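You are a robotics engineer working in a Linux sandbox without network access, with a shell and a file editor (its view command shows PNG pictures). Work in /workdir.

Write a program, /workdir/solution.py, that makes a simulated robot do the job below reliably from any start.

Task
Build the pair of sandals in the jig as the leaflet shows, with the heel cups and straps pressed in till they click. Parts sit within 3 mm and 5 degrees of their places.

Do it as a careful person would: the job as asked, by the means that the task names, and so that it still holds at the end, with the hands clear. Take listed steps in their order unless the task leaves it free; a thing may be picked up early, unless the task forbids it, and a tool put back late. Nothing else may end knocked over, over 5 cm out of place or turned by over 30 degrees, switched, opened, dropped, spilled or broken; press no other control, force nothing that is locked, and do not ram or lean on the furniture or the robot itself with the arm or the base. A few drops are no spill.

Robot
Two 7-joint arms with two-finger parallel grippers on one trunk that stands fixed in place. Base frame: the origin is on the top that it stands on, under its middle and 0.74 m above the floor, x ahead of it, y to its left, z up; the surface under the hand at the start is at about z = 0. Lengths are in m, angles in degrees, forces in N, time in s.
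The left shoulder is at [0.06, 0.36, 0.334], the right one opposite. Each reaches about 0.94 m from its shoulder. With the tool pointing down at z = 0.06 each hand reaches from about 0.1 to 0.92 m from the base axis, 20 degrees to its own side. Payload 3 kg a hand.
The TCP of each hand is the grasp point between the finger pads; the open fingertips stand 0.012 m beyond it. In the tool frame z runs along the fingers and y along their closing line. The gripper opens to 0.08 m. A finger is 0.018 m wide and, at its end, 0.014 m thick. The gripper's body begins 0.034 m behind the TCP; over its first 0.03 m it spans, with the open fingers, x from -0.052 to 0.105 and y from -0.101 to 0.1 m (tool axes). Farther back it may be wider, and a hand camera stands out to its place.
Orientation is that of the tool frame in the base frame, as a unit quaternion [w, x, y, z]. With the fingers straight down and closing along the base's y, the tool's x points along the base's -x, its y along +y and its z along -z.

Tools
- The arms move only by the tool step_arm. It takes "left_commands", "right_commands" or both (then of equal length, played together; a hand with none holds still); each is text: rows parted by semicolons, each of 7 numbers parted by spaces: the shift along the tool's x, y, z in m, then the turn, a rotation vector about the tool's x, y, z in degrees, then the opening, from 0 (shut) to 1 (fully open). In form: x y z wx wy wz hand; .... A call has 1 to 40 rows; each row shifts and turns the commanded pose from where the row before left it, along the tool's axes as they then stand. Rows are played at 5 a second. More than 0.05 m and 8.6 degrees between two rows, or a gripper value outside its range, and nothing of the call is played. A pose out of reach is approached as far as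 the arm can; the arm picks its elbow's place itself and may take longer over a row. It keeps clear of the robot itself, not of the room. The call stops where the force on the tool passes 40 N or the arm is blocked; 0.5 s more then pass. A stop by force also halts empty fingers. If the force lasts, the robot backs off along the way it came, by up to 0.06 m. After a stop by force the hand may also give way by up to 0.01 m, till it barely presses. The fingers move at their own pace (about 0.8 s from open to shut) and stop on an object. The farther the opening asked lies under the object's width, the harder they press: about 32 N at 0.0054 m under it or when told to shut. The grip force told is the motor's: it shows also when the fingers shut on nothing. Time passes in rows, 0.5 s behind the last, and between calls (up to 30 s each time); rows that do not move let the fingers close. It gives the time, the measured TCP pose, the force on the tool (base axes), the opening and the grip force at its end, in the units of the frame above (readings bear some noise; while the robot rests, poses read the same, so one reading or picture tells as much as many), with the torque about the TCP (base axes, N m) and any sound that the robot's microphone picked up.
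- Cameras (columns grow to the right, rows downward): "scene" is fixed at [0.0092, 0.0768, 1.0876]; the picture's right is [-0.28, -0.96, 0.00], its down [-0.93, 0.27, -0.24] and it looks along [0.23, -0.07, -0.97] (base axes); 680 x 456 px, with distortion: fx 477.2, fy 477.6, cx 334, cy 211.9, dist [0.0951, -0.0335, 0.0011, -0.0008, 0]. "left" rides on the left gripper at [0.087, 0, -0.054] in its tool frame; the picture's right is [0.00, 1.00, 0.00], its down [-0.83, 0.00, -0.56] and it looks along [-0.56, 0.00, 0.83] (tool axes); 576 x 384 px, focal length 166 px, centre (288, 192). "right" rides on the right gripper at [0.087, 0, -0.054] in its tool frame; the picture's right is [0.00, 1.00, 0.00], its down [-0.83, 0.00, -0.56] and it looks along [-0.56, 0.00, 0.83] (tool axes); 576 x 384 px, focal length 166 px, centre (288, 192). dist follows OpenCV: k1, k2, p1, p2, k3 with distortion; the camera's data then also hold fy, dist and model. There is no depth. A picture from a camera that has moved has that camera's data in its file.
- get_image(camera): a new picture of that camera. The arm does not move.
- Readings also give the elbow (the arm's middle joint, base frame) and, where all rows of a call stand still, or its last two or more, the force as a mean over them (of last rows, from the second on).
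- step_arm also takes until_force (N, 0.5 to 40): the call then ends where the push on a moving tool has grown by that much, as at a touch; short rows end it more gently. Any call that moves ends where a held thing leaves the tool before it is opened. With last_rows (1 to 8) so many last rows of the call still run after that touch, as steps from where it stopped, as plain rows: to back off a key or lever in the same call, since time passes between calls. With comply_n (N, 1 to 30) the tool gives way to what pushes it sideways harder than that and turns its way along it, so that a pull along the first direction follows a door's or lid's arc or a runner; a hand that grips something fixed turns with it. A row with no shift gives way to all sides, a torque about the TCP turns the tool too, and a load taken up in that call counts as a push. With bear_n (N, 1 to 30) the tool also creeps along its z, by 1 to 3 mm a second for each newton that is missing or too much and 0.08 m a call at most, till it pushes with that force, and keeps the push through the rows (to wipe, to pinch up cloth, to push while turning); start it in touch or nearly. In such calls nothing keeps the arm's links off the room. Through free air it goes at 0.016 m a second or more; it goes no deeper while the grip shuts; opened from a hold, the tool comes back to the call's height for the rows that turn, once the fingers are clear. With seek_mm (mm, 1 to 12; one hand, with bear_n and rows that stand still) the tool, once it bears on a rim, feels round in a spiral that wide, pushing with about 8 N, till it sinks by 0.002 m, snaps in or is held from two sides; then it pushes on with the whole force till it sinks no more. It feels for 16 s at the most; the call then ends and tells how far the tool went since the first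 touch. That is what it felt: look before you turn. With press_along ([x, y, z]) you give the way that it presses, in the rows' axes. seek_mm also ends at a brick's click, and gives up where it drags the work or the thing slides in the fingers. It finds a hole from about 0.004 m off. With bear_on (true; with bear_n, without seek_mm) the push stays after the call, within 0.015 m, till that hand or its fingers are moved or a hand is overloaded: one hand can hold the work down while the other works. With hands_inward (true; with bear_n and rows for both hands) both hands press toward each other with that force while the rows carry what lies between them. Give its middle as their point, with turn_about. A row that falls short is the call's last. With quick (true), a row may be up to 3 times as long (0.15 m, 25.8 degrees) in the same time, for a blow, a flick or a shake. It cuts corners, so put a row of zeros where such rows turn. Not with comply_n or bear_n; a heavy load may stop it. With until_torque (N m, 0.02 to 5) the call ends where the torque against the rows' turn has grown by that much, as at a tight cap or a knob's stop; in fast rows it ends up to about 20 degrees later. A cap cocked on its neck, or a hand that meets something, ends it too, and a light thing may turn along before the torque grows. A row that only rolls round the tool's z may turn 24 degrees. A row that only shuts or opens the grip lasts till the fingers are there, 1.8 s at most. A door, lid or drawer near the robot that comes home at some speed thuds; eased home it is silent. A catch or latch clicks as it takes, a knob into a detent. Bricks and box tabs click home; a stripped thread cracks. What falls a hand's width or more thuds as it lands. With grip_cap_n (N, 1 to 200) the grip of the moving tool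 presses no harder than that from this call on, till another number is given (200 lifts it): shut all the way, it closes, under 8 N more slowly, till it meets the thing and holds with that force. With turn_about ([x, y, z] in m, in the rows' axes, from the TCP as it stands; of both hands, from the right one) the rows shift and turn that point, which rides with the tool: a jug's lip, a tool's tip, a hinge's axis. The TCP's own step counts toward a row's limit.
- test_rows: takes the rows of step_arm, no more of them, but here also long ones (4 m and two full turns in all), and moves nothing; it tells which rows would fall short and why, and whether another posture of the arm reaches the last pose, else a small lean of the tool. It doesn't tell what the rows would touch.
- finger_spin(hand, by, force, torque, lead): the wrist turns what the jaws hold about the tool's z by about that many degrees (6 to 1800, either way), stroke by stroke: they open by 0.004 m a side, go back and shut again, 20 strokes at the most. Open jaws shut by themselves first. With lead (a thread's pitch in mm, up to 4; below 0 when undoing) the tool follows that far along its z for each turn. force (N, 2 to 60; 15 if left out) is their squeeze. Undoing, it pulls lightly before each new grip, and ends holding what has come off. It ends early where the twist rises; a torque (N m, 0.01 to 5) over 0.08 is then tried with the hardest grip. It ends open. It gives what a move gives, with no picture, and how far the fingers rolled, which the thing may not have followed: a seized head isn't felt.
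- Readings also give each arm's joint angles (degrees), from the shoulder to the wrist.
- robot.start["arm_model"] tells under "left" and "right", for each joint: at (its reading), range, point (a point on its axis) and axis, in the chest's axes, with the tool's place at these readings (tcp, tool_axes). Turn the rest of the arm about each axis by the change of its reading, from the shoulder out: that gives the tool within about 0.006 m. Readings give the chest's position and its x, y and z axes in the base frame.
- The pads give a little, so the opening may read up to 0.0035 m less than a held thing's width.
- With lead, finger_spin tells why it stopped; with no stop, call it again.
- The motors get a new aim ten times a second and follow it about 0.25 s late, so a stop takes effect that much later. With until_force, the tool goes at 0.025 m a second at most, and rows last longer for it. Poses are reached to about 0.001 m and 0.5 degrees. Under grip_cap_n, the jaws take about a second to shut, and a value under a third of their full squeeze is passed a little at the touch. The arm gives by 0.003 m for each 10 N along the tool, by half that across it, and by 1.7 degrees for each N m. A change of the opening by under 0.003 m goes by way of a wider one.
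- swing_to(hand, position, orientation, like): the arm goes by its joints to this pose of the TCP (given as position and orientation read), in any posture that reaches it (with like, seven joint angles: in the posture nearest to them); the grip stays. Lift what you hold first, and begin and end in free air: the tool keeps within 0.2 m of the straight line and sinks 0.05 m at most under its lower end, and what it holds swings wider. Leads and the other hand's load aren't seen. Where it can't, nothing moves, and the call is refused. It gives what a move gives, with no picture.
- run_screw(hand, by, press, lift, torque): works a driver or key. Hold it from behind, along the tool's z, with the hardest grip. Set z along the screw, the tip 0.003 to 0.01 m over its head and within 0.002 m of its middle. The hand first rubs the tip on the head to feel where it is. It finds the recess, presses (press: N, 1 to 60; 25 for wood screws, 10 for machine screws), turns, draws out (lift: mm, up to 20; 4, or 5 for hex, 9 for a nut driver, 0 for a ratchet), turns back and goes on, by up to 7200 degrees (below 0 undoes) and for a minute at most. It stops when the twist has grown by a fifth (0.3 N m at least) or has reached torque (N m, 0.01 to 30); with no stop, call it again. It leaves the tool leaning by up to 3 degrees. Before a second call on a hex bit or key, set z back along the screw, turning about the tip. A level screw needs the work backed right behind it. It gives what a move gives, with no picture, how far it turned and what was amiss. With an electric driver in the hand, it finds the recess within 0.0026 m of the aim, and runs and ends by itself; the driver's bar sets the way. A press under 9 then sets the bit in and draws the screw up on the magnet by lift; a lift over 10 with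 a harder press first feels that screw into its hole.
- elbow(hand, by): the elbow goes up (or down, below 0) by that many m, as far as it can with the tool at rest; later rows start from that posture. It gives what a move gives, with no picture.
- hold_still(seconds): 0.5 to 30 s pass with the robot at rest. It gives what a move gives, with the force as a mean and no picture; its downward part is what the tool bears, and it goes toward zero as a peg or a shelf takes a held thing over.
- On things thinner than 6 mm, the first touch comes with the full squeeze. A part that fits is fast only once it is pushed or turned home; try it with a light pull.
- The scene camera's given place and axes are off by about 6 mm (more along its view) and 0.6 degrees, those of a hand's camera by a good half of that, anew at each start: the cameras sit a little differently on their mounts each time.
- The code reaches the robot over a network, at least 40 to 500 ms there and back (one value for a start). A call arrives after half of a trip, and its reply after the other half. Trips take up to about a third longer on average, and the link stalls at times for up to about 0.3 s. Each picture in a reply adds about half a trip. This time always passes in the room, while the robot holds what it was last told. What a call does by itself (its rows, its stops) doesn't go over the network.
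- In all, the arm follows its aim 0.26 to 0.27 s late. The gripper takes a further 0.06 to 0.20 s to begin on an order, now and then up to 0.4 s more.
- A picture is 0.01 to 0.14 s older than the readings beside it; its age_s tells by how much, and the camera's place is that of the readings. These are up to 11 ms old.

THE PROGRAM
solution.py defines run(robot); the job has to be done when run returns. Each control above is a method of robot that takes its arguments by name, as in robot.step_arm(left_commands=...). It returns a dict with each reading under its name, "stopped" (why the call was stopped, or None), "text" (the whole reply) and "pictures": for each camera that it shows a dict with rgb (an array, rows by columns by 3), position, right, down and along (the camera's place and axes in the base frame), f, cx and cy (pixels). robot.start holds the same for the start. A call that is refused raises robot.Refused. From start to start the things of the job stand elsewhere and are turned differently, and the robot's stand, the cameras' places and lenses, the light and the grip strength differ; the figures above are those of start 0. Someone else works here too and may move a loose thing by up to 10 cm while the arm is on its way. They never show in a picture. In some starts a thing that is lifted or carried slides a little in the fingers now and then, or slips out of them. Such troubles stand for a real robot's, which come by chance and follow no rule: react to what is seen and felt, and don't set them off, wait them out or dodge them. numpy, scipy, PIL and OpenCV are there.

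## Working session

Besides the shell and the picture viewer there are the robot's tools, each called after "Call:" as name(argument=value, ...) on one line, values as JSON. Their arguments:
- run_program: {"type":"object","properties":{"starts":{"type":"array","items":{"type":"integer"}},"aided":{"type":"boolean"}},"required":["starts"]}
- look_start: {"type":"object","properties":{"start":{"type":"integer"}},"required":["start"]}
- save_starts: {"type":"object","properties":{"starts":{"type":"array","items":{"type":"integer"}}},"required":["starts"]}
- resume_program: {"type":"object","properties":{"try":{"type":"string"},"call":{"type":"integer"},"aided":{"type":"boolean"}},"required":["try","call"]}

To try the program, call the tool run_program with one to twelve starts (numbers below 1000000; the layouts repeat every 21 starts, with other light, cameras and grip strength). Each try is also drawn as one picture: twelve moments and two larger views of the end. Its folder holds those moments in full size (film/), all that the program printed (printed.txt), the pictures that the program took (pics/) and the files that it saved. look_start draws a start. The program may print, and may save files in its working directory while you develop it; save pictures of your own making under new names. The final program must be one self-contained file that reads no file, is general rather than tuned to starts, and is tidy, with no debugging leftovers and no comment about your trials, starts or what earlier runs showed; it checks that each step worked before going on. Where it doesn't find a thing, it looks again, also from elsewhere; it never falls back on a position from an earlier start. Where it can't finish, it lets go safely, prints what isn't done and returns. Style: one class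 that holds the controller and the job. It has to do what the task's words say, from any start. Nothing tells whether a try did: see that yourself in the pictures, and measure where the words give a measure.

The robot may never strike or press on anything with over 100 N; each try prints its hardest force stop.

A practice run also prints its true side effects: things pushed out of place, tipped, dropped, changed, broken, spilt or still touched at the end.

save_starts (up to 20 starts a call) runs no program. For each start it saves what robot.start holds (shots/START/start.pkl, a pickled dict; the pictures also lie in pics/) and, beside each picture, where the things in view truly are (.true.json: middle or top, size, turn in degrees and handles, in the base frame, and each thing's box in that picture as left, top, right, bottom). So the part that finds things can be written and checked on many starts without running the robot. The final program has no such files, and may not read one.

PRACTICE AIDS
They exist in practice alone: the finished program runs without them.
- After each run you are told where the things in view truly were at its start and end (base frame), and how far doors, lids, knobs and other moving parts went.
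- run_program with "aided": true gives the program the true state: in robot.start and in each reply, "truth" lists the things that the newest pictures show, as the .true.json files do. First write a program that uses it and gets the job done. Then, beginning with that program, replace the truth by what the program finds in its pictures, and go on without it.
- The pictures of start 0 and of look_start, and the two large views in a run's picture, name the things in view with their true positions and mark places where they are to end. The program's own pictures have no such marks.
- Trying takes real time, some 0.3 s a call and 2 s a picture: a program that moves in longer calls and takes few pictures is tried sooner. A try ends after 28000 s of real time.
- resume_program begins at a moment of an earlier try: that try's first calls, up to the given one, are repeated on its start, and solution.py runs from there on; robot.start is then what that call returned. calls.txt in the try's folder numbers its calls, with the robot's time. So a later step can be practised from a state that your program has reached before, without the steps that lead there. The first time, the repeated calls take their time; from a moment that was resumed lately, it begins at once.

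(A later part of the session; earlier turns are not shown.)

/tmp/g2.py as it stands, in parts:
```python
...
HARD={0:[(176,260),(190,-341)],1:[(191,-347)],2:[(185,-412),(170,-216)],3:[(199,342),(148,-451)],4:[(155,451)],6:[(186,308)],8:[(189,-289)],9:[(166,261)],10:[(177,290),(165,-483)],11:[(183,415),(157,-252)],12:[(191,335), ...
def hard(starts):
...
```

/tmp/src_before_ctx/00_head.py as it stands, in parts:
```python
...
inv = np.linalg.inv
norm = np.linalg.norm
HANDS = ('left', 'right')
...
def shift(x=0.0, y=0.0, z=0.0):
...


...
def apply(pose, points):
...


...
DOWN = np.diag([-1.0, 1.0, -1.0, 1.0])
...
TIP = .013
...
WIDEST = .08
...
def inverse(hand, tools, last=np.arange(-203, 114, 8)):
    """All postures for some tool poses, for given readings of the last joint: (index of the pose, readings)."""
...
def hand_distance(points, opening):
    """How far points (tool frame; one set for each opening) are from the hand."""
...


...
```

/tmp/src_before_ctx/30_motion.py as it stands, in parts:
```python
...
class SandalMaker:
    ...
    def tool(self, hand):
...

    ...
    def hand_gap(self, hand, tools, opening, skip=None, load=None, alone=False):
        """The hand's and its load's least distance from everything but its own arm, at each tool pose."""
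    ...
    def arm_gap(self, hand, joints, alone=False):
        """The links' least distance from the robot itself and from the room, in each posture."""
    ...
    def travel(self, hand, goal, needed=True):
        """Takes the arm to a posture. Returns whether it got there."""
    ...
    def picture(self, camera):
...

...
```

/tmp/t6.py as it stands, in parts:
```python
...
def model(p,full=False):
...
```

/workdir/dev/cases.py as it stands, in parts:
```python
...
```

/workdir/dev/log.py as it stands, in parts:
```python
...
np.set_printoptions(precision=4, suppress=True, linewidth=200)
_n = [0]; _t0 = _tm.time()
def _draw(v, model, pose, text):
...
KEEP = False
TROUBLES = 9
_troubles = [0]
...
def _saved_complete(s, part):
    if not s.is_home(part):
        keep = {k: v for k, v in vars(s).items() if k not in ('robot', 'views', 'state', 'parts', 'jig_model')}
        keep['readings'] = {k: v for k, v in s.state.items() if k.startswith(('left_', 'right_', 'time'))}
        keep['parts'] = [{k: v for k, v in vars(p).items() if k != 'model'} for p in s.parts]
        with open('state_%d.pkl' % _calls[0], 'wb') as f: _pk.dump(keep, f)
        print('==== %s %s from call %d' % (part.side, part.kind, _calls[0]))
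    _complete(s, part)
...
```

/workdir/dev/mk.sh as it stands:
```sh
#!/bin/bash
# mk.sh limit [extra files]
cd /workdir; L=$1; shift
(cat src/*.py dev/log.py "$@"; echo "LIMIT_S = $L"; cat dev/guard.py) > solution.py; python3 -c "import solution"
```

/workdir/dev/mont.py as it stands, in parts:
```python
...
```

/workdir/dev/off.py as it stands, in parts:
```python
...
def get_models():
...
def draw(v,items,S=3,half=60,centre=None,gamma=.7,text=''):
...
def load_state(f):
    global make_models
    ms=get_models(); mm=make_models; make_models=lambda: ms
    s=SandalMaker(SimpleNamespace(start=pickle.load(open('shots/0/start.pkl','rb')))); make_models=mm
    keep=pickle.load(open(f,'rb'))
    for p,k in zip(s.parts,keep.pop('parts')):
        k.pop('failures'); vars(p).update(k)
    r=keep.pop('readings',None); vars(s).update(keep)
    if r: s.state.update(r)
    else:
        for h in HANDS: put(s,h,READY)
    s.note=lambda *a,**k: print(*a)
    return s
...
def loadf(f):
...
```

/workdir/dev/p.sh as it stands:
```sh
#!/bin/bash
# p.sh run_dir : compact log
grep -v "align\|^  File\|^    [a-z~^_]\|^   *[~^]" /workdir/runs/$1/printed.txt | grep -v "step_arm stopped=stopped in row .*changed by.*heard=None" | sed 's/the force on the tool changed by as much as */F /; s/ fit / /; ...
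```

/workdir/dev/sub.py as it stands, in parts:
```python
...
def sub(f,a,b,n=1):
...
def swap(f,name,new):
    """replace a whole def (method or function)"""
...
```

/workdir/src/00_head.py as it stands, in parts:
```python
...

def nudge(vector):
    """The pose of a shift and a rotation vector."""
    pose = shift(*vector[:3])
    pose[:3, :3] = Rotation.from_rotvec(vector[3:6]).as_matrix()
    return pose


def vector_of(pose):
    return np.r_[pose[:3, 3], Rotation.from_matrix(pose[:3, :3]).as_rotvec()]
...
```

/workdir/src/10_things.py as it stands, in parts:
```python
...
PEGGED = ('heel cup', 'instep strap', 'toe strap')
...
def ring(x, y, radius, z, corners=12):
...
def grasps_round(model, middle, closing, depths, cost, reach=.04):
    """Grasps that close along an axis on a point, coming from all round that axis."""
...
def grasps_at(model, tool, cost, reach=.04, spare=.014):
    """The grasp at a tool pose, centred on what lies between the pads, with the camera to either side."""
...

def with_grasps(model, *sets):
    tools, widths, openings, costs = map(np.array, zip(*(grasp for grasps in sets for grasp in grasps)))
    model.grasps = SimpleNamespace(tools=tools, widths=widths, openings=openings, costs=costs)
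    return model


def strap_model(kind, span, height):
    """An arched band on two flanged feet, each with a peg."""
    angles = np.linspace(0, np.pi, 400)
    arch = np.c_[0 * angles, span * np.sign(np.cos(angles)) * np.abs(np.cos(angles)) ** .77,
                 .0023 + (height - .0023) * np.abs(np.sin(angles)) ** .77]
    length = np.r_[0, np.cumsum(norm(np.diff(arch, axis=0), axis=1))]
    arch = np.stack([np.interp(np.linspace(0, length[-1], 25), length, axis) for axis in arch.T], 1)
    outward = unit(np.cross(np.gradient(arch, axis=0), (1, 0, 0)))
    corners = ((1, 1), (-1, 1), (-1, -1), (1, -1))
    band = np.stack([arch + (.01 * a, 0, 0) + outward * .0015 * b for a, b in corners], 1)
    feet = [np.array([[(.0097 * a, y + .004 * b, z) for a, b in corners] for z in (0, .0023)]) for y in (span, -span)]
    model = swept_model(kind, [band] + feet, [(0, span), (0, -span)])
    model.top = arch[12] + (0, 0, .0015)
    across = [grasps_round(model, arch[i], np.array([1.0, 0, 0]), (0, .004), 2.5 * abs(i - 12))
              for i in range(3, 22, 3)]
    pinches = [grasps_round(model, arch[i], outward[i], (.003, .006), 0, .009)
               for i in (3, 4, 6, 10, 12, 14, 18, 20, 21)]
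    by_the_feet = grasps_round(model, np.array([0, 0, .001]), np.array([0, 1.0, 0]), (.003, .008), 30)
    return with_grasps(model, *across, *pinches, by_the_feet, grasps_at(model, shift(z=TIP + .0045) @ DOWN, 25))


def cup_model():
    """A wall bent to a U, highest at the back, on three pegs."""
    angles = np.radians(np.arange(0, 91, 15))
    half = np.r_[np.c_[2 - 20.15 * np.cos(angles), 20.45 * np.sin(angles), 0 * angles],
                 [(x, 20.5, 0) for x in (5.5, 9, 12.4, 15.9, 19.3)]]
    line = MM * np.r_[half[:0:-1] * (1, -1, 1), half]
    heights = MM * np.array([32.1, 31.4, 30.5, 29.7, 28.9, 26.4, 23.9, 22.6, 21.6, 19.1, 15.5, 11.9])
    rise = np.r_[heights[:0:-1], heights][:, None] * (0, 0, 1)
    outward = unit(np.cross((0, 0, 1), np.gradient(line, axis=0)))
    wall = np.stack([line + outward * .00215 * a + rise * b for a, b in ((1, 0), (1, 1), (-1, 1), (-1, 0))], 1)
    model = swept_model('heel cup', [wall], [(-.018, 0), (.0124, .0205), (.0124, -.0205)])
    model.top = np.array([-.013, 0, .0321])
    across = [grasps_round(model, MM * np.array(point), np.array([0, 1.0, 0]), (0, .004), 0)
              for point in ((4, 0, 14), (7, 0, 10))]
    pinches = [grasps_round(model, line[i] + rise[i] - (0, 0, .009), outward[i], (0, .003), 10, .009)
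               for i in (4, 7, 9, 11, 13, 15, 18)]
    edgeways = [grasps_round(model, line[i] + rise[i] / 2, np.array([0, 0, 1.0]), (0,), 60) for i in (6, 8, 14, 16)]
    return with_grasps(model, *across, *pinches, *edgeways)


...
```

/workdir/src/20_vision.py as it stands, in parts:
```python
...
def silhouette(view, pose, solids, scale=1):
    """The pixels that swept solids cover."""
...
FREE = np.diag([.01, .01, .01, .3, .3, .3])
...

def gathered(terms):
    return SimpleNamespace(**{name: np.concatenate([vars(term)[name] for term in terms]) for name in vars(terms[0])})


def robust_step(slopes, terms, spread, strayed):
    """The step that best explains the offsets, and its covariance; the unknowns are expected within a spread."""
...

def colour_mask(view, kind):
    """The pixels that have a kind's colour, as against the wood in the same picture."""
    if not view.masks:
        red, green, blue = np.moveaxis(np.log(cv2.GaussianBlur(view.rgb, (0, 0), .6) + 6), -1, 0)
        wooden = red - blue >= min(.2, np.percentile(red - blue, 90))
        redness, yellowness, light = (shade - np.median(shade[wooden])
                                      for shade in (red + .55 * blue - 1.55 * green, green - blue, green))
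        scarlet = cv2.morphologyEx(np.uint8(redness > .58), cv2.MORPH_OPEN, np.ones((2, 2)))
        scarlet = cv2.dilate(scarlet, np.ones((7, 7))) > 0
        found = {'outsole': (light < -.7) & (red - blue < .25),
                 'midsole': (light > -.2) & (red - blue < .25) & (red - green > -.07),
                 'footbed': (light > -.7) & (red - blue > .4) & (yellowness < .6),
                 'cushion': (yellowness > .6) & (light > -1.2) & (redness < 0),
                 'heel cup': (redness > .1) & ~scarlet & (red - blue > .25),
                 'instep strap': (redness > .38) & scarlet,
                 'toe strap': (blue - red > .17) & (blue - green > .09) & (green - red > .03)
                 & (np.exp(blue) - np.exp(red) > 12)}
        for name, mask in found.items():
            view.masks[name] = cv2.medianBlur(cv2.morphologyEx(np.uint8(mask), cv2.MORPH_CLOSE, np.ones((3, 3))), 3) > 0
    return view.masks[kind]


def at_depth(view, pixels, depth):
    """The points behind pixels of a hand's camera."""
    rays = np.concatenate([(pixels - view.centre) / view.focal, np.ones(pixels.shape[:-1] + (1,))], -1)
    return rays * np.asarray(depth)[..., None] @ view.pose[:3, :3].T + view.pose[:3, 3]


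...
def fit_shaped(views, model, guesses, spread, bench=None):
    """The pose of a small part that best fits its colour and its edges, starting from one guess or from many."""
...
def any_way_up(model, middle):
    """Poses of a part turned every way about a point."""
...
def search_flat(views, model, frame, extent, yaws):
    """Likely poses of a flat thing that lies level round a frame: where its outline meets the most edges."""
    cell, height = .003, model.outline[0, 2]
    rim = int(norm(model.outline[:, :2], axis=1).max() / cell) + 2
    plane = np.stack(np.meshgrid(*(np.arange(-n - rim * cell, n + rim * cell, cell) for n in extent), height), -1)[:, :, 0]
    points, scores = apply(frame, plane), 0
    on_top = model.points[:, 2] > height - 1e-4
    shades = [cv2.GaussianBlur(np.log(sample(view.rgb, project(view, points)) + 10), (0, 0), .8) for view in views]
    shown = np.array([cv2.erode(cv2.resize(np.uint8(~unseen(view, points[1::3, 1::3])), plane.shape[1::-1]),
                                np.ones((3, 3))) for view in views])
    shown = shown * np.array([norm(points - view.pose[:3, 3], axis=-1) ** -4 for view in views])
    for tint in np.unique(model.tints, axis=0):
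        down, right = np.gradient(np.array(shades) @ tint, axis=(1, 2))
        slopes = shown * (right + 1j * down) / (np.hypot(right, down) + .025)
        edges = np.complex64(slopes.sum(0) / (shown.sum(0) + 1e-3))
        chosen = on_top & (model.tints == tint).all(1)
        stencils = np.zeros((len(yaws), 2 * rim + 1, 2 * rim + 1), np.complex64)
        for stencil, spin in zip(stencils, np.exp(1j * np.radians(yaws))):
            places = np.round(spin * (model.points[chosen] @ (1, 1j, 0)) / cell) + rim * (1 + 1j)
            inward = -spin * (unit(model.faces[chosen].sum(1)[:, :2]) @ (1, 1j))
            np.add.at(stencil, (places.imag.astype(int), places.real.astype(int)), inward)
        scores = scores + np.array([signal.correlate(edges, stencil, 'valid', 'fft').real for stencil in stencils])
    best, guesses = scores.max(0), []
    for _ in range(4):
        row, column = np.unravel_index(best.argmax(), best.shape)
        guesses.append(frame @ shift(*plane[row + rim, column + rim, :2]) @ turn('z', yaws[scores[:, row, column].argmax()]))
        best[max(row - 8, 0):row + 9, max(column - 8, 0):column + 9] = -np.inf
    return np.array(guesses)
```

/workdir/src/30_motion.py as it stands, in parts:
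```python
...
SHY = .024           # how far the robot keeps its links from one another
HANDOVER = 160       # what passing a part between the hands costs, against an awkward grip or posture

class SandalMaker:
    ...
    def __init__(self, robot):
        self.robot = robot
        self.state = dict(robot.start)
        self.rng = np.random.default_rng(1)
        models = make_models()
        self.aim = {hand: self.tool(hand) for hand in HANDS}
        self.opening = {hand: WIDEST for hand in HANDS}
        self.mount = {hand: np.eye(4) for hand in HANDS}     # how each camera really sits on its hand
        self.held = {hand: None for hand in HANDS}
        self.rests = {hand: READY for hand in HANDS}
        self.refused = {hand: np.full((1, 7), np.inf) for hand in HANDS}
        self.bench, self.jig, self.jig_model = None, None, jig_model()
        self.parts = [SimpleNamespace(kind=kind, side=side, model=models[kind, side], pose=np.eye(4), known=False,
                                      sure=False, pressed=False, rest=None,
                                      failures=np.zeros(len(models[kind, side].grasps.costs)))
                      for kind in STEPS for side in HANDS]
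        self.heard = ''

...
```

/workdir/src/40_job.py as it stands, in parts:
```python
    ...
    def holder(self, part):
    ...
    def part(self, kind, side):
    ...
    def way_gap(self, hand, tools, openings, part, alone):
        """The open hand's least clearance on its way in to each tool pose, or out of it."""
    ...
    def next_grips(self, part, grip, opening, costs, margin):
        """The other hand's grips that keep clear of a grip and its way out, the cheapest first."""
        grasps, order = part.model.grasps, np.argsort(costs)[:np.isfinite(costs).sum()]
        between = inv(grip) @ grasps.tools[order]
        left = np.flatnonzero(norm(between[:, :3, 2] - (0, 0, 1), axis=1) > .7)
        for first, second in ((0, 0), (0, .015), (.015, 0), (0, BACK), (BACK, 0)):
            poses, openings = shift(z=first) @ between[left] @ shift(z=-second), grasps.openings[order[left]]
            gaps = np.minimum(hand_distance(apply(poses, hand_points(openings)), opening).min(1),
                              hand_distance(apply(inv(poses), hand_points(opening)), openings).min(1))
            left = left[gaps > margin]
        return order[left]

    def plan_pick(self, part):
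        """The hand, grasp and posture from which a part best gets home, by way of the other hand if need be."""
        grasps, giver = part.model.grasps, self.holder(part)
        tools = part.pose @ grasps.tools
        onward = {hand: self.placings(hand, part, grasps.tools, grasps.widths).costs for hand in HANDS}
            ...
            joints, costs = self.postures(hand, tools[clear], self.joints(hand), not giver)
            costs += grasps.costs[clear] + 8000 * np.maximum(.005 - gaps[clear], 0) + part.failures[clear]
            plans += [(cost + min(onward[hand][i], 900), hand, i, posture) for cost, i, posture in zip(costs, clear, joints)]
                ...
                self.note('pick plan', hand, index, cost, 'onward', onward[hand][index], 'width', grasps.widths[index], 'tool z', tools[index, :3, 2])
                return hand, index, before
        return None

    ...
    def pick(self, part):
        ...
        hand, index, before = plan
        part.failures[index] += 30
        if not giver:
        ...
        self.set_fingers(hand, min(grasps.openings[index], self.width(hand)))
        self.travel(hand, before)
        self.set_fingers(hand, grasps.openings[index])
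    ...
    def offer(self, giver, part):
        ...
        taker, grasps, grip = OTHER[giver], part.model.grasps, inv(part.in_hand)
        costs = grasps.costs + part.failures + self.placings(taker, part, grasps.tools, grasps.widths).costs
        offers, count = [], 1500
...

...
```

```bash
cd /workdir; export OMP_NUM_THREADS=1 OPENBLAS_NUM_THREADS=1; cat > /tmp/e3.py <<'EOF'
exec(open('dev/sub.py').read())
swap(H,'nudge','''
def nudge(vector):
    """The pose of a shift and a rotation vector, or those of many."""
    vector = np.asarray(vector, float)
    pose = np.tile(np.eye(4), vector.shape[:-1] + (1, 1))
    pose[..., :3, :3], pose[..., :3, 3] = Rotation.from_rotvec(vector[..., 3:6]).as_matrix(), vector[..., :3]
    return pose
''')
swap(T,'with_grasps','''
def by_the_pegs(model):
    """Grasps on each peg, closing on it from four sides."""
    for tip in model.tips:
        for closing in ring(0, 0, 1, 0, 8)[:4]:
            yield from grasps_round(model, tip + (0, 0, .007), closing, (.003,), 50, .009)


def with_grasps(model, *sets):
    tools, widths, openings, costs = map(np.array, zip(*(grasp for grasps in sets for grasp in grasps)))
    model.grasps = SimpleNamespace(tools=tools, widths=widths, openings=openings, costs=costs)
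    return model


def joined(sets):
    """One set of arrays from several."""
    return SimpleNamespace(**{name: np.concatenate([vars(one)[name] for one in sets]) for name in vars(sets[0])})


def chosen(arrays, index):
    return SimpleNamespace(**{name: values[index] for name, values in vars(arrays).items()})


def varied(model, index, strays):
    """Grasps that stray a little from regular ones, and how safe each is: its bite, and its room round the part."""
    regular = chosen(model.grasps, index)
    tools = regular.tools @ nudge(strays)
    local = np.float32(apply(inv(tools), model.fine[::2]))
    x, y, z = np.moveaxis(local, -1, 0)
    bite = np.minimum(.009 - np.abs(x), .011 - np.abs(z - .001)) * (np.abs(y) < regular.widths[:, None] / 2 + .008)
    low, high = np.where(bite > 0, y, .04).min(1, keepdims=True), np.where(bite > 0, y, -.04).max(1, keepdims=True)
    widths, centres = np.abs(high - low)[:, 0], (high + low) / 2 * (0, 1, 0, 0, 0, 0)
    openings = np.minimum(widths + .009, WIDEST - .001)
    safety = np.min([(bite * (np.abs(y - side) < .002)).max(1) - .002 for side in (low, high)] + [
        hand_distance(local[:, ::2] - centres[:, None, :3] + (0, 0, back), openings).min(1) for back in (0, .01, .025)], 0)
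    costs = regular.costs + 60 + 250 * norm(strays[:, [3, 5]], axis=1)
    return (SimpleNamespace(tools=tools @ nudge(centres), widths=widths, openings=openings, costs=costs),
            np.where(np.abs(widths - regular.widths) < .004, safety, -1))
''')
sub(T,"return with_grasps(model, *across, *pinches, by_the_feet, grasps_at(model, shift(z=TIP + .0045) @ DOWN, 25))",
"return with_grasps(model, *across, *pinches, by_the_feet, by_the_pegs(model),\n                       grasps_at(model, shift(z=TIP + .0045) @ DOWN, 25))")
sub(T,"return with_grasps(model, *across, *pinches, *edgeways)","return with_grasps(model, *across, *pinches, *edgeways, by_the_pegs(model))")
s=open(V).read()
s=s.replace('''def gathered(terms):
    return SimpleNamespace(**{name: np.concatenate([vars(term)[name] for term in terms]) for name in vars(terms[0])})


''','').replace('gathered(','joined(').replace("        chosen = on_top","        alike = on_top").replace('[chosen]','[alike]')
open(V,'w').write(s)
sub(M,"""                                      failures=np.zeros(len(models[kind, side].grasps.costs)))""","""                                      grasps=joined([models[kind, side].grasps]))""")
s=open(J).read()
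s=s.replace('part.model.grasps','part.grasps').replace(' + part.failures[clear]','').replace('grasps.costs + part.failures + ','grasps.costs + ').replace('part.failures[index] += 30','grasps.costs[index] += 30')
open(J,'w').write(s)
sub(J,'''    def plan_pick(self, part):''','''    def tight_grasps(self, hand, part):
        """Grasps for a part in a tight spot: the regular ones, varied again and again toward more room."""
        index = np.flatnonzero((part.pose @ part.model.grasps.tools)[:, 2, 2] < -.2)
        strays = np.zeros((len(index), 6))
        for spread in .5 * .75 ** np.arange(7):
            grasps, room = varied(part.model, index, strays)
            tools = part.pose @ grasps.tools
            room = np.minimum(room, self.hand_gap(hand, tools, grasps.openings, part, alone=True))
            best = np.argsort(-room)[:250]
            reached, joints = inverse(hand, tools[best])
            arm = np.full(len(best), -.2)
            np.maximum.at(arm, reached, self.arm_gap(hand, joints, True) if len(joints) else [])
            room = np.min([room[best], self.way_gap(hand, tools[best], grasps.openings[best], part, True),
                           (arm - .005) / 3], 0)
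            order = best[np.argsort(grasps.costs[best] * 1e-5 - np.minimum(room, .004))]
            kept = order[np.tril(index[order, None] == index[order], -1).sum(1) < 3][:50]
            index, strays = np.tile(index[kept], 10), np.tile(strays[kept], (10, 1))
            strays[len(kept):] += self.rng.normal(0, spread * STRAY, strays[len(kept):].shape)
            strays = np.clip(strays, -STRAY, STRAY)
        return chosen(grasps, [i for i in kept if room[best == i] > .001])

    def plan_pick(self, part):''')
sub(J,'''        giver, grasps, plan = self.holder(part), part.grasps, self.plan_pick(part)
        if plan is None:
            return False
        hand, index, before = plan
''','''        giver, plan = self.holder(part), self.plan_pick(part)
        if not giver and (plan is None or plan[0] > AWKWARD):
            part.grasps = joined([part.grasps] + [self.tight_grasps(hand, part) for hand in HANDS])
            plan = self.plan_pick(part)
        if plan is None:
            return False
        grasps, (_, hand, index, before) = part.grasps, plan
''')
sub(J,"return hand, index, before\n","return cost, hand, index, before\n")
sub(M,"HANDOVER = 160 ","AWKWARD = 420        # the cost of a way home above which a better grasp is searched for\nSTRAY = np.array([.009, 0, .007, .3, .2, .3])      # how far such a grasp may differ from a regular one\nHANDOVER = 160 ")
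for f in (L,'/workdir/dev/off.py'): sub(f,"k.pop('failures');","k.pop('failures', 0);")
sub(L,"if k != 'model'}","if k not in ('model', 'grasps')}")
EOF
python3 /tmp/e3.py; grep -n "chosen\|failures" src/*.py | head -20; cat > /tmp/g3.py <<'EOF'
exec(open('/tmp/g2.py').read().split('def nudges')[0])
for st,s,p in hard(sorted(HARD)[int(sys.argv[1])::2]):
    t=time.time(); s.note=lambda *a: None; n0=len(p.grasps.costs); new=[s.tight_grasps(h,p) for h in HANDS]; t1=time.time()-t
    p.grasps=joined([p.grasps]+new); out=[]; s.note=lambda *a: out.append(a); r=s.plan_pick(p)
    txt='NONE'
    if r:
        c,h,i,b=r; g=p.grasps; tool=p.pose@g.tools[i]
        txt='%s %s cost %.0f gcost %.0f onward %.0f w %.1f gap %.1f z %s'%(h,'new' if i>=n0 else 'old',c,g.costs[i],out[0][5],g.widths[i]*1e3,1e3*s.way_gap(h,tool[None],g.openings[i:i+1],p,True)[0],tool[:3,2])
    print(st,p.kind,np.round(p.pose[:2,3]*1e3),'up %.1f'%p.pose[2,2],[len(x.costs) for x in new],txt,'%.0f+%.0fs'%(t1,time.time()-t-t1),flush=True)
EOF
python3 -c "
exec(open('dev/off.py').read())
t=time.time(); ms=get_models(); print(time.time()-t,[len(m.grasps.costs) for k,m in ms.items() if k[1]=='left'])"
python3 /tmp/g3.py 0 > /tmp/o1.txt & python3 /tmp/g3.py 1 > /tmp/o2.txt; wait; cat /tmp/o1.txt /tmp/o2.txt | sort -n | tr -s ' '
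```

```text
src/10_things.py:169:def chosen(arrays, index):
src/10_things.py:175:    regular = chosen(model.grasps, index)
src/40_job.py:247:        return chosen(grasps, [i for i in kept if room[best == i] > .001])
5.173461675643921 [36, 476, 910, 828, 20, 20, 20]
0 heel cup [ 190. -341.] up 0.9 [37, 9] left new cost 199 gcost 120 onward 31 w 7.1 gap 4.0 z [-0.64 -0.08 -0.76] 7+1s
0 instep strap [176. 260.] up 0.0 [45, 44] right new cost 320 gcost 96 onward inf w 4.4 gap 5.8 z [-0.23 0.11 -0.97] 10+7s
1 toe strap [ 191. -347.] up 1.0 [3, 0] left new cost 272 gcost 123 onward 55 w 68.1 gap 1.2 z [-0.37 0.08 -0.93] 11+4s
2 instep strap [ 170. -216.] up 0.0 [45, 42] left new cost 349 gcost 106 onward inf w 3.8 gap 1.5 z [ 0.08 -0.2 -0.98] 14+5s
2 toe strap [ 185. -412.] up 0.2 [0, 8] right new cost 1172 gcost 157 onward inf w 8.8 gap 2.6 z [-0.2 0.11 -0.97] 6+3s
3 toe strap [ 148. -451.] up 1.0 [0, 21] right new cost 347 gcost 172 onward 84 w 20.7 gap 2.6 z [-0.59 -0.02 -0.81] 7+4s
3 toe strap [199. 342.] up 1.0 [39, 30] right new cost 210 gcost 99 onward 66 w 70.2 gap 5.1 z [-0.3 0.11 -0.95] 10+4s
4 heel cup [155. 451.] up 1.0 [44, 0] left new cost 158 gcost 91 onward 33 w 46.2 gap 4.8 z [-0.44 -0.64 -0.63] 6+2s
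6 heel cup [186. 308.] up 1.0 [32, 41] left new cost 148 gcost 74 onward 35 w 45.5 gap 3.5 z [-0.48 0.57 -0.66] 9+2s
8 heel cup [ 189. -289.] up 1.0 [47, 45] right new cost 121 gcost 64 onward 31 w 45.4 gap 6.7 z [-0.64 -0.25 -0.73] 9+2s
9 instep strap [166. 261.] up 0.0 [3, 0] left new cost 434 gcost 162 onward inf w 4.2 gap 1.4 z [ 0.25 0.6 -0.76] 9+5s
10 toe strap [ 165. -483.] up 1.0 [2, 44] right new cost 219 gcost 105 onward 19 w 65.5 gap 4.1 z [-0.06 0.08 -1. ] 7+4s
10 toe strap [177. 290.] up -0.0 [42, 36] right new cost 505 gcost 175 onward inf w 5.7 gap 4.7 z [-0.24 -0.08 -0.97] 8+5s
11 heel cup [183. 415.] up 1.0 [12, 8] right new cost 232 gcost 78 onward 50 w 44.9 gap 3.7 z [-0.42 0.09 -0.9 ] 6+1s
11 instep strap [ 157. -252.] up 0.0 [50, 50] right new cost 393 gcost 94 onward inf w 5.0 gap 4.1 z [-0.2 0.01 -0.98] 9+8s
12 instep strap [ 182. -263.] up 0.7 [33, 36] left new cost 181 gcost 110 onward 33 w 53.4 gap 4.5 z [-0.6 0.08 -0.8 ] 10+5s
12 instep strap [191. 335.] up 0.0 [0, 2] right new cost 408 gcost 156 onward inf w 8.0 gap 1.2 z [-0.23 0.09 -0.97] 7+4s
13 toe strap [189. 299.] up -1.0 [30, 30] right new cost 375 gcost 135 onward inf w 4.4 gap 5.7 z [-0.31 0.08 -0.95] 8+3s
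15 heel cup [ 176. -288.] up -0.0 [50, 41] left new cost 437 gcost 191 onward inf w 5.4 gap 5.2 z [-0.61 -0.04 -0.79] 8+4s
15 heel cup [181. 403.] up 1.0 [0, 6] right new cost 348 gcost 178 onward 81 w 11.1 gap 1.8 z [-0.5 0.04 -0.86] 6+1s
15 toe strap [164. 262.] up 1.0 [26, 33] right new cost 238 gcost 128 onward 65 w 70.3 gap 3.3 z [-0.2 0.29 -0.94] 11+4s
16 instep strap [ 229. -385.] up -0.0 [50, 50] right old cost 320 gcost 25 onward inf w 5.2 gap 1.1 z [-0.19 -0.14 -0.97] 7+5s
16 toe strap [182. 383.] up 1.0 [5, 5] left new cost 272 gcost 155 onward 60 w 23.2 gap 1.7 z [-0.58 0.44 -0.69] 8+3s
19 toe strap [ 110. -196.] up 1.0 [42, 42] right new cost 239 gcost 157 onward 42 w 69.7 gap 5.6 z [-0.13 -0.53 -0.84] 14+4s
```

```bash
cd /workdir; export OMP_NUM_THREADS=1 OPENBLAS_NUM_THREADS=1; cat > /tmp/e4.py <<'EOF'
exec(open('dev/sub.py').read())
sub(J,".5 * .75 ** np.arange(7)",".5 * .8 ** np.arange(10)")
sub(J,"return cost, hand, index, before\n","room = self.way_gap(hand, tools[index, None], grasps.openings[index, None], part, not giver)[0]\n                return SimpleNamespace(hand=hand, index=index, before=before, awkward=cost > AWKWARD or room < .0025)\n")
sub(J,"(plan is None or plan[0] > AWKWARD)","(plan is None or plan.awkward) and part.kind in PEGGED")
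sub(J,"grasps, (_, hand, index, before) = part.grasps, plan","grasps, hand, index = part.grasps, plan.hand, plan.index")
sub(J,"self.travel(hand, before)","self.travel(hand, plan.before)")
EOF
python3 /tmp/e4.py; cat > /tmp/t12.py <<'EOF'
exec(open('dev/off.py').read())
ms=get_models(); ims=[]
for f in ['031_start2/f011','031_start2/f019','031_start2/f017','031_start10/f015','031_start14/f011','031_start5/f012']:
    d,vs=loadf('runs/%s.pkl'%f); m=ms[d['kind'],d['side']]; row=[]
    for v in (vs+vs)[:3]:
        c=apply(d['to'],m.middle[None])[0]
        a=draw(v,[],3,40,c,text=f[4:]); mask=colour_mask(v,'toe strap'); keep=v.rgb
        v.rgb=np.dstack([mask*0,mask*90,mask*255]).astype(np.float32); b=draw(v,[(m,d['to'])],3,40,c); v.rgb=keep; row+=[a,b]
    ims.append(np.hstack(row))
cv2.imwrite('v/a.png',np.vstack(ims))
EOF
python3 /tmp/t12.py
```

```text
(no output)
```

View /workdir/v/a.png

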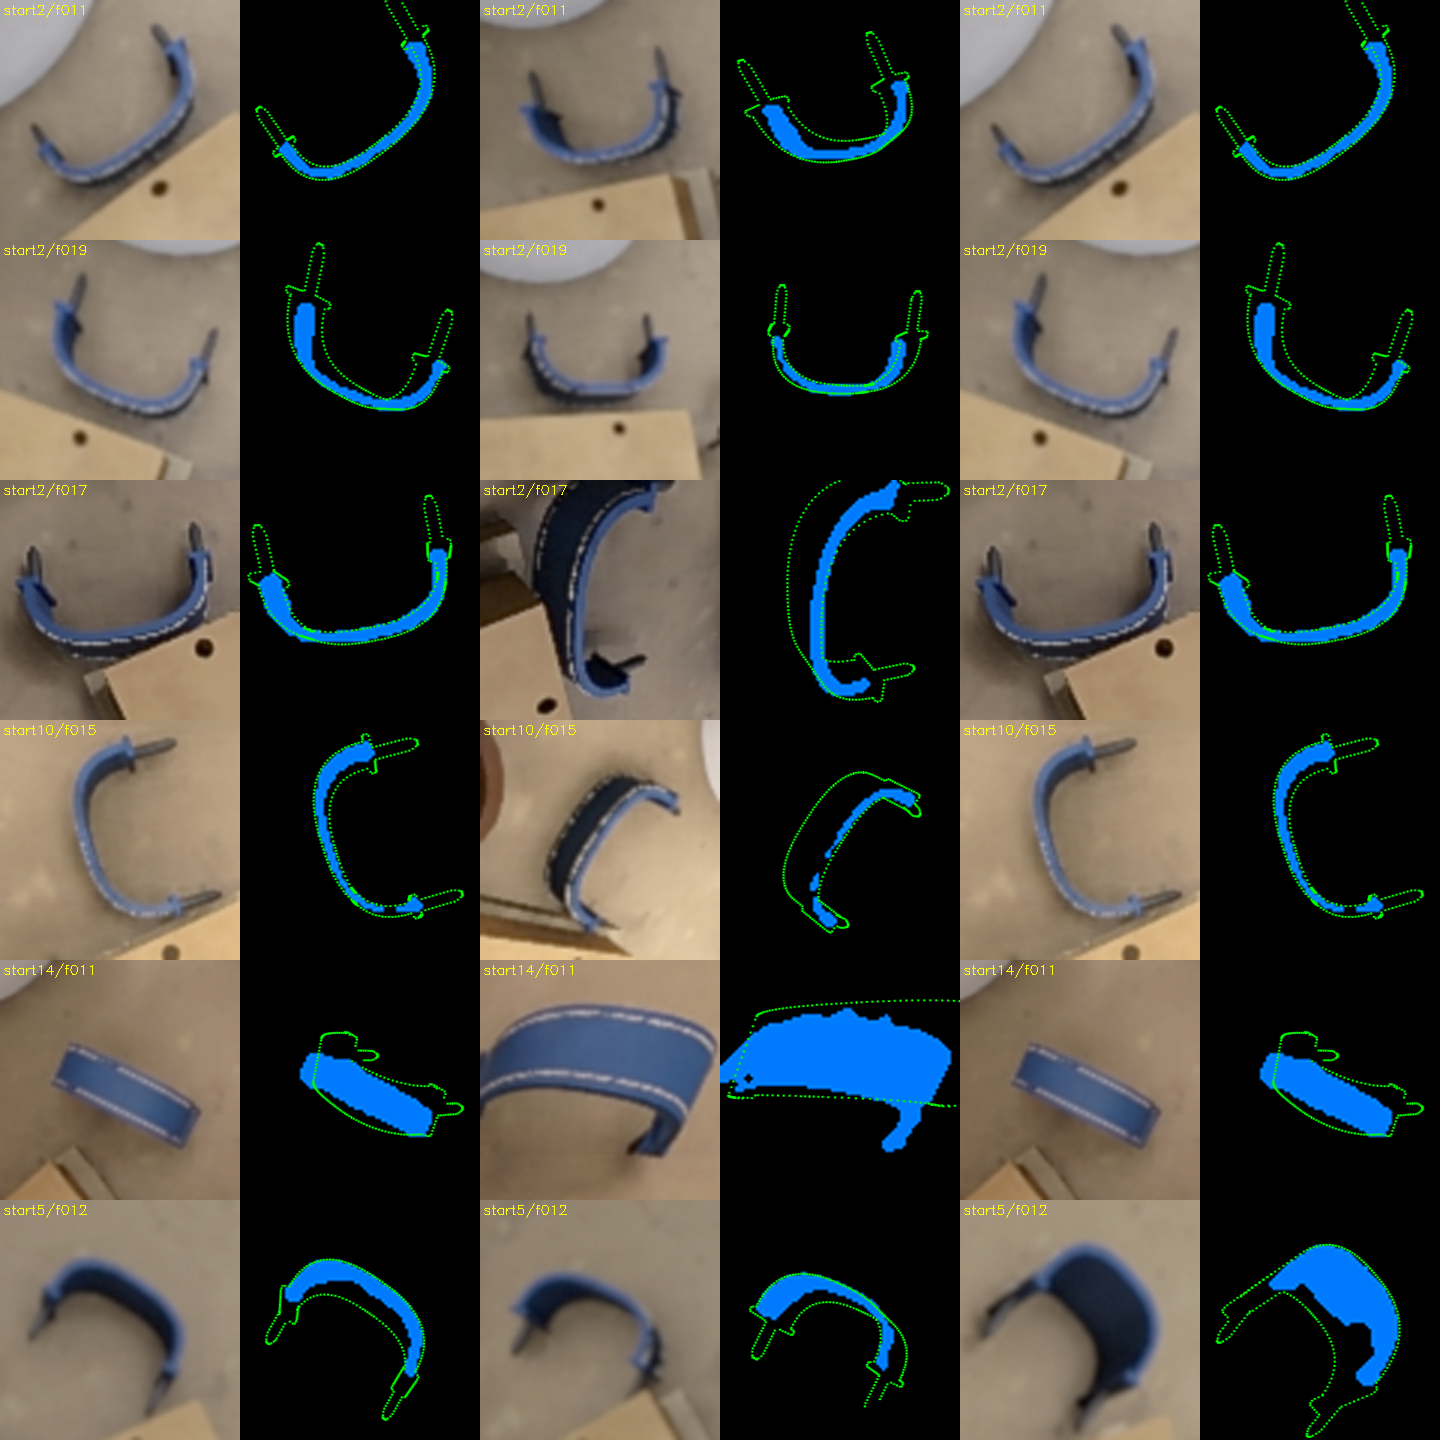

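```bash
cd /workdir; export OMP_NUM_THREADS=1 OPENBLAS_NUM_THREADS=1; cat > /tmp/t13.py <<'EOF'
exec(open('dev/off.py').read())
ms=get_models()
def st(v,sel):
    rgb=cv2.GaussianBlur(v.rgb,(0,0),.6); r,g,b=np.moveaxis(np.log(rgb+6),-1,0); w=r-b>=min(.2,np.percentile(r-b,90))
    return 'n %d rgb %s light %.2f b-r %s b-g %s wood r-b %.2f'%(sel.sum(),np.median(rgb[sel],0).round(),np.median(g[sel])-np.median(g[w]),np.percentile((b-r)[sel],[10,50,90]),np.percentile((b-g)[sel],[10,50,90]),np.median((r-b)[w]))
for f in ['031_start2/f018','031_start10/f015','031_start5/f012','031_start2/f019']:
    if not os.path.exists('runs/%s.pkl'%f): continue
    d,vs=loadf('runs/%s.pkl'%f); m=ms[d['kind'],d['side']]
    for v in vs:
        sil=cv2.erode(silhouette(v,d['to'],m.solids),np.ones((3,3)))>0; dark=sil&~colour_mask(v,'toe strap')&(v.rgb[...,1]<60)
        if dark.sum()>5: print(f,'strap ',st(v,dark))
        o=cv2.erode(np.uint8(colour_mask(v,'outsole')),np.ones((5,5)))>0
        n,lab,stats,c=cv2.connectedComponentsWithStats(np.uint8(o))
        for i in np.argsort(-stats[1:,4])[:3]+1: print('        other',c[i].round(),st(v,lab==i))
EOF
python3 /tmp/t13.py
```

```text
031_start2/f018 strap  n 213 rgb [23. 20. 22.] light -1.21 b-r [-0.52  0.07  0.23] b-g [-0.22  0.11  0.26] wood r-b 0.43
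        other [ 28. 185.] n 7763 rgb [17. 16. 17.] light -1.38 b-r [-0.06 -0.01  0.05] b-g [-0.01  0.04  0.08] wood r-b 0.43
        other [345. 296.] n 4360 rgb [14. 14. 16.] light -1.47 b-r [0.04 0.09 0.14] b-g [0.02 0.07 0.11] wood r-b 0.43
        other [ 93. 290.] n 825 rgb [31. 31. 27.] light -0.87 b-r [-0.14 -0.11 -0.08] b-g [-0.16 -0.13 -0.1 ] wood r-b 0.43
031_start2/f018 strap  n 954 rgb [ 5.  7. 12.] light -1.88 b-r [-0.06  0.37  0.67] b-g [0.03 0.3  0.43] wood r-b 0.37
        other [ 65. 253.] n 8080 rgb [14. 14. 15.] light -1.44 b-r [0.03 0.08 0.12] b-g [0.01 0.07 0.11] wood r-b 0.37
        other [266. 112.] n 623 rgb [ 5.  7. 13.] light -1.89 b-r [0.13 0.47 0.69] b-g [0.12 0.33 0.44] wood r-b 0.37
        other [458.  21.] n 615 rgb [14. 25. 63.] light -0.99 b-r [1.   1.34 1.45] b-g [0.67 0.82 0.89] wood r-b 0.37
031_start10/f015 strap  n 50 rgb [29. 27. 31.] light -1.53 b-r [-0.2   0.15  0.28] b-g [-0.04  0.15  0.24] wood r-b 0.47
        other [320. 307.] n 1994 rgb [17. 16. 15.] light -1.93 b-r [-0.15 -0.1  -0.06] b-g [-0.1  -0.06 -0.03] wood r-b 0.47
        other [209. 266.] n 357 rgb [64. 58. 54.] light -0.86 b-r [-0.17 -0.15 -0.14] b-g [-0.09 -0.07 -0.06] wood r-b 0.47
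        other [23.  1.] n 31 rgb [20. 26. 46.] light -1.54 b-r [0.39 0.68 0.83] b-g [0.33 0.47 0.52] wood r-b 0.47
031_start10/f015 strap  n 421 rgb [15. 15. 20.] light -1.79 b-r [-0.32  0.12  0.45] b-g [-0.17  0.11  0.26] wood r-b 0.47
        other [192. 317.] n 213 rgb [35. 34. 32.] light -1.16 b-r [-0.1  -0.08 -0.07] b-g [-0.07 -0.05 -0.04] wood r-b 0.47
        other [255. 165.] n 106 rgb [10. 13. 19.] light -1.89 b-r [0.23 0.41 0.49] b-g [0.17 0.25 0.29] wood r-b 0.47
        other [370. 276.] n 58 rgb [36. 32. 27.] light -1.22 b-r [-0.24 -0.22 -0.21] b-g [-0.15 -0.13 -0.1 ] wood r-b 0.47
031_start5/f012 strap  n 232 rgb [ 9. 10. 16.] light -1.88 b-r [-0.13  0.26  0.6 ] b-g [-0.03  0.25  0.42] wood r-b 0.40
        other [352. 259.] n 3225 rgb [13. 13. 14.] light -1.67 b-r [0.   0.06 0.1 ] b-g [-0.01  0.03  0.06] wood r-b 0.40
        other [211. 267.] n 753 rgb [34. 33. 33.] light -0.98 b-r [-0.11 -0.02  0.01] b-g [-0.04  0.01  0.03] wood r-b 0.40
        other [293.  80.] n 117 rgb [ 6. 10. 18.] light -1.89 b-r [0.52 0.64 0.86] b-g [0.34 0.43 0.52] wood r-b 0.40
031_start5/f012 strap  n 177 rgb [20. 20. 22.] light -1.35 b-r [-0.22  0.13  0.59] b-g [-0.1   0.13  0.42] wood r-b 0.39
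        other [271. 303.] n 4980 rgb [5. 5. 5.] light -2.23 b-r [-0.06  0.02  0.09] b-g [-0.07  0.01  0.07] wood r-b 0.39
        other [380. 273.] n 332 rgb [25. 23. 22.] light -1.23 b-r [-0.21 -0.08  0.02] b-g [-0.11 -0.02  0.03] wood r-b 0.39
        other [ 44. 326.] n 306 rgb [15. 17. 13.] light -1.47 b-r [-0.17 -0.14 -0.1 ] b-g [-0.23 -0.2  -0.17] wood r-b 0.39
031_start5/f012 strap  n 463 rgb [ 9. 11. 17.] light -1.66 b-r [-0.25  0.31  0.59] b-g [-0.09  0.27  0.4 ] wood r-b 0.40
        other [495. 218.] n 3183 rgb [16. 17. 18.] light -1.36 b-r [0.04 0.07 0.1 ] b-g [0.01 0.04 0.07] wood r-b 0.40
        other [20. 31.] n 2659 rgb [ 9.  9. 11.] light -1.79 b-r [-0.05  0.07  0.28] b-g [-0.01  0.09  0.22] wood r-b 0.40
        other [211. 267.] n 823 rgb [29. 28. 28.] light -0.97 b-r [-0.1  -0.04  0.  ] b-g [-0.05 -0.01  0.02] wood r-b 0.40
031_start2/f019 strap  n 34 rgb [49. 47. 48.] light -0.82 b-r [-0.14  0.06  0.24] b-g [-0.04  0.09  0.23] wood r-b 0.34
        other [205. 237.] n 2263 rgb [14. 15. 17.] light -1.73 b-r [-0.    0.11  0.17] b-g [0.02 0.07 0.1 ] wood r-b 0.34
        other [ 23. 148.] n 895 rgb [25. 29. 25.] light -1.24 b-r [-0.04 -0.01  0.02] b-g [-0.14 -0.11 -0.09] wood r-b 0.34
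        other [364. 267.] n 256 rgb [27. 25. 23.] light -1.36 b-r [-0.13 -0.05  0.1 ] b-g [-0.07 -0.01  0.09] wood r-b 0.34
        other [353. 288.] n 3956 rgb [16. 17. 19.] light -1.58 b-r [-0.01  0.14  0.18] b-g [0.   0.08 0.11] wood r-b 0.32
        other [441.   5.] n 891 rgb [23. 20. 18.] light -1.46 b-r [-0.24 -0.2  -0.09] b-g [-0.13 -0.09 -0.03] wood r-b 0.32
        other [204. 262.] n 746 rgb [41. 41. 44.] light -0.87 b-r [-0.03  0.07  0.1 ] b-g [0.01 0.06 0.08] wood r-b 0.32
```

```bash
cd /workdir; export OMP_NUM_THREADS=1 OPENBLAS_NUM_THREADS=1; cat > /tmp/e5.py <<'EOF'
exec(open('dev/sub.py').read())
swap(V,'colour_mask','''
def colour_mask(view, kind):
    """The pixels that have a kind's colour, as against the wood in the same picture."""
    def near(mask, reach, least=1):
        mask = cv2.morphologyEx(np.uint8(mask), cv2.MORPH_OPEN, np.ones((least, least)))
        return cv2.dilate(mask, np.ones((2 * reach + 1, 2 * reach + 1))) > 0

    if not view.masks:
        red, green, blue = np.moveaxis(np.log(cv2.GaussianBlur(view.rgb, (0, 0), .6) + 6), -1, 0)
        wooden = red - blue >= min(.2, np.percentile(red - blue, 90))
        redness, yellowness, light = (shade - np.median(shade[wooden])
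                                      for shade in (red + .55 * blue - 1.55 * green, green - blue, green))
        scarlet = near(redness > .58, 3, 2)
        bluish = (blue - red > .17) & (blue - green > .09) & (green - red > .03)
        lit = bluish & (np.exp(blue) - np.exp(red) > 12)
        navy = lit | bluish & (blue - red > .27) & (blue - green > .16) & near(lit, 20, 2)
        found = {'outsole': (light < -.7) & (red - blue < .25),
                 'midsole': (light > -.2) & (red - blue < .25) & (red - green > -.07),
                 'footbed': (light > -.7) & (red - blue > .4) & (yellowness < .6),
                 'cushion': (yellowness > .6) & (light > -1.2) & (redness < 0),
                 'heel cup': (redness > .1) & ~scarlet & (red - blue > .25),
                 'instep strap': (redness > .38) & scarlet,
                 'toe strap': navy | near(navy, 3, 2) & (light < -.6) & (red - blue < .15)}
        for name, mask in found.items():
            view.masks[name] = cv2.medianBlur(cv2.morphologyEx(np.uint8(mask), cv2.MORPH_CLOSE, np.ones((3, 3))), 3) > 0
    return view.masks[kind]
''')
EOF
python3 /tmp/e5.py; cat > /tmp/t12.py <<'EOF'
exec(open('dev/off.py').read())
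ms=get_models(); ims=[]
for f in ['031_start2/f011','031_start2/f019','031_start2/f017','031_start10/f015','031_start14/f011','031_start5/f012']:
    d,vs=loadf('runs/%s.pkl'%f); m=ms[d['kind'],d['side']]; row=[]
    c=apply(d['to'],m.middle[None])[0]; c[2]=.033
    fit=fit_shaped(vs,m,any_way_up(m,c),FREE,d['jig']); print(f,fit.score,apply(fit.pose,m.middle[None])[0]*1e3,fit.pose[2,2])
    for v in (vs+vs)[:3]:
        c=apply(d['to'],m.middle[None])[0]
        a=draw(v,[],3,40,c,text=f[4:]); mask=colour_mask(v,'toe strap'); keep=v.rgb
        v.rgb=np.dstack([mask*0,mask*90,mask*255]).astype(np.float32); b=draw(v,[(m,fit.pose)],3,40,c); v.rgb=keep; row+=[a,b]
    ims.append(np.hstack(row))
cv2.imwrite('v/a.png',cv2.resize(np.vstack(ims),None,fx=.75,fy=.75,interpolation=cv2.INTER_AREA))
EOF
python3 /tmp/t12.py
```

```text
031_start2/f011 0.7505586032872047 [186.87 378.33   8.75] -0.0022003729635129603
031_start2/f019 0.7203607014458371 [187.08 378.69   8.77] 0.003416396966717951
031_start2/f017 0.7865221004586807 [ 198.03 -415.62   15.12] 0.24878212873611957
031_start10/f015 0.715180604418945 [174.7  275.75   9.36] -0.003553232342971668
031_start14/f011 0.7820643853700258 [214.49 355.25  30.45] 0.9999696191524643
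031_start5/f012 0.7091256363442578 [164.83 503.1    8.93] 0.05262794783546629
```

View /workdir/v/a.png

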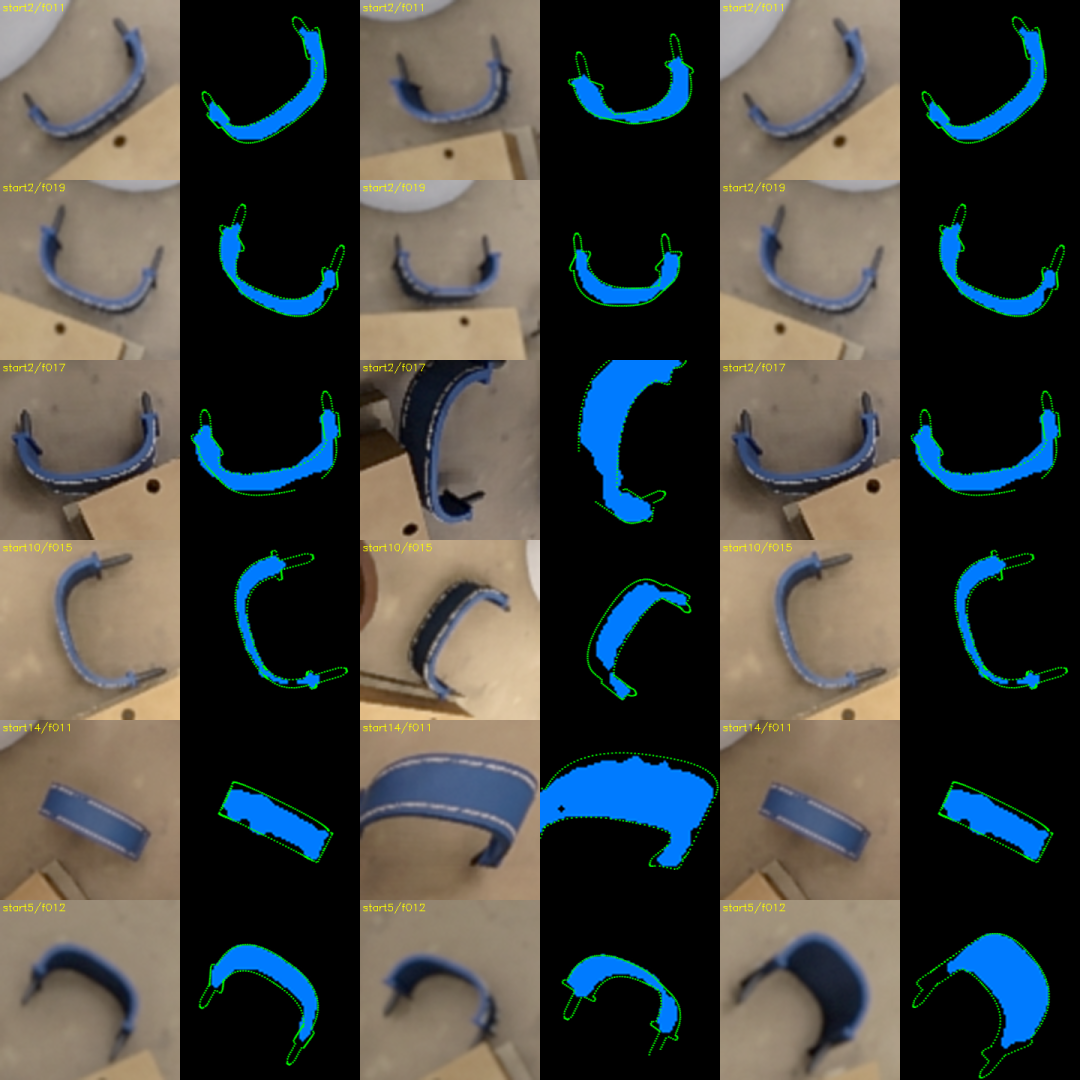

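```bash
cd /workdir; cat > /tmp/e6.py <<'EOF'
exec(open('dev/sub.py').read())
sub(L,"_n = [0]; _t0","""_say = print
def print(*a, **k):
    with open('log.txt', 'a') as f: _say(*a, file=f)
    if str(a[0]).startswith(('Trying', 'Stopped', 'Not done', 'Both', 'DEV', 'real', 'The left hand', 'The right hand')): _say(*a, flush=True)
_n = [0]; _t0""")
sub(L,"TROUBLES = 9","TROUBLES = 12")
EOF
python3 /tmp/e6.py; sed -i 's#printed.txt#log.txt#' dev/p.sh; dev/mk.sh 4200; rm -f log.txt
```

```text
(no output)
```

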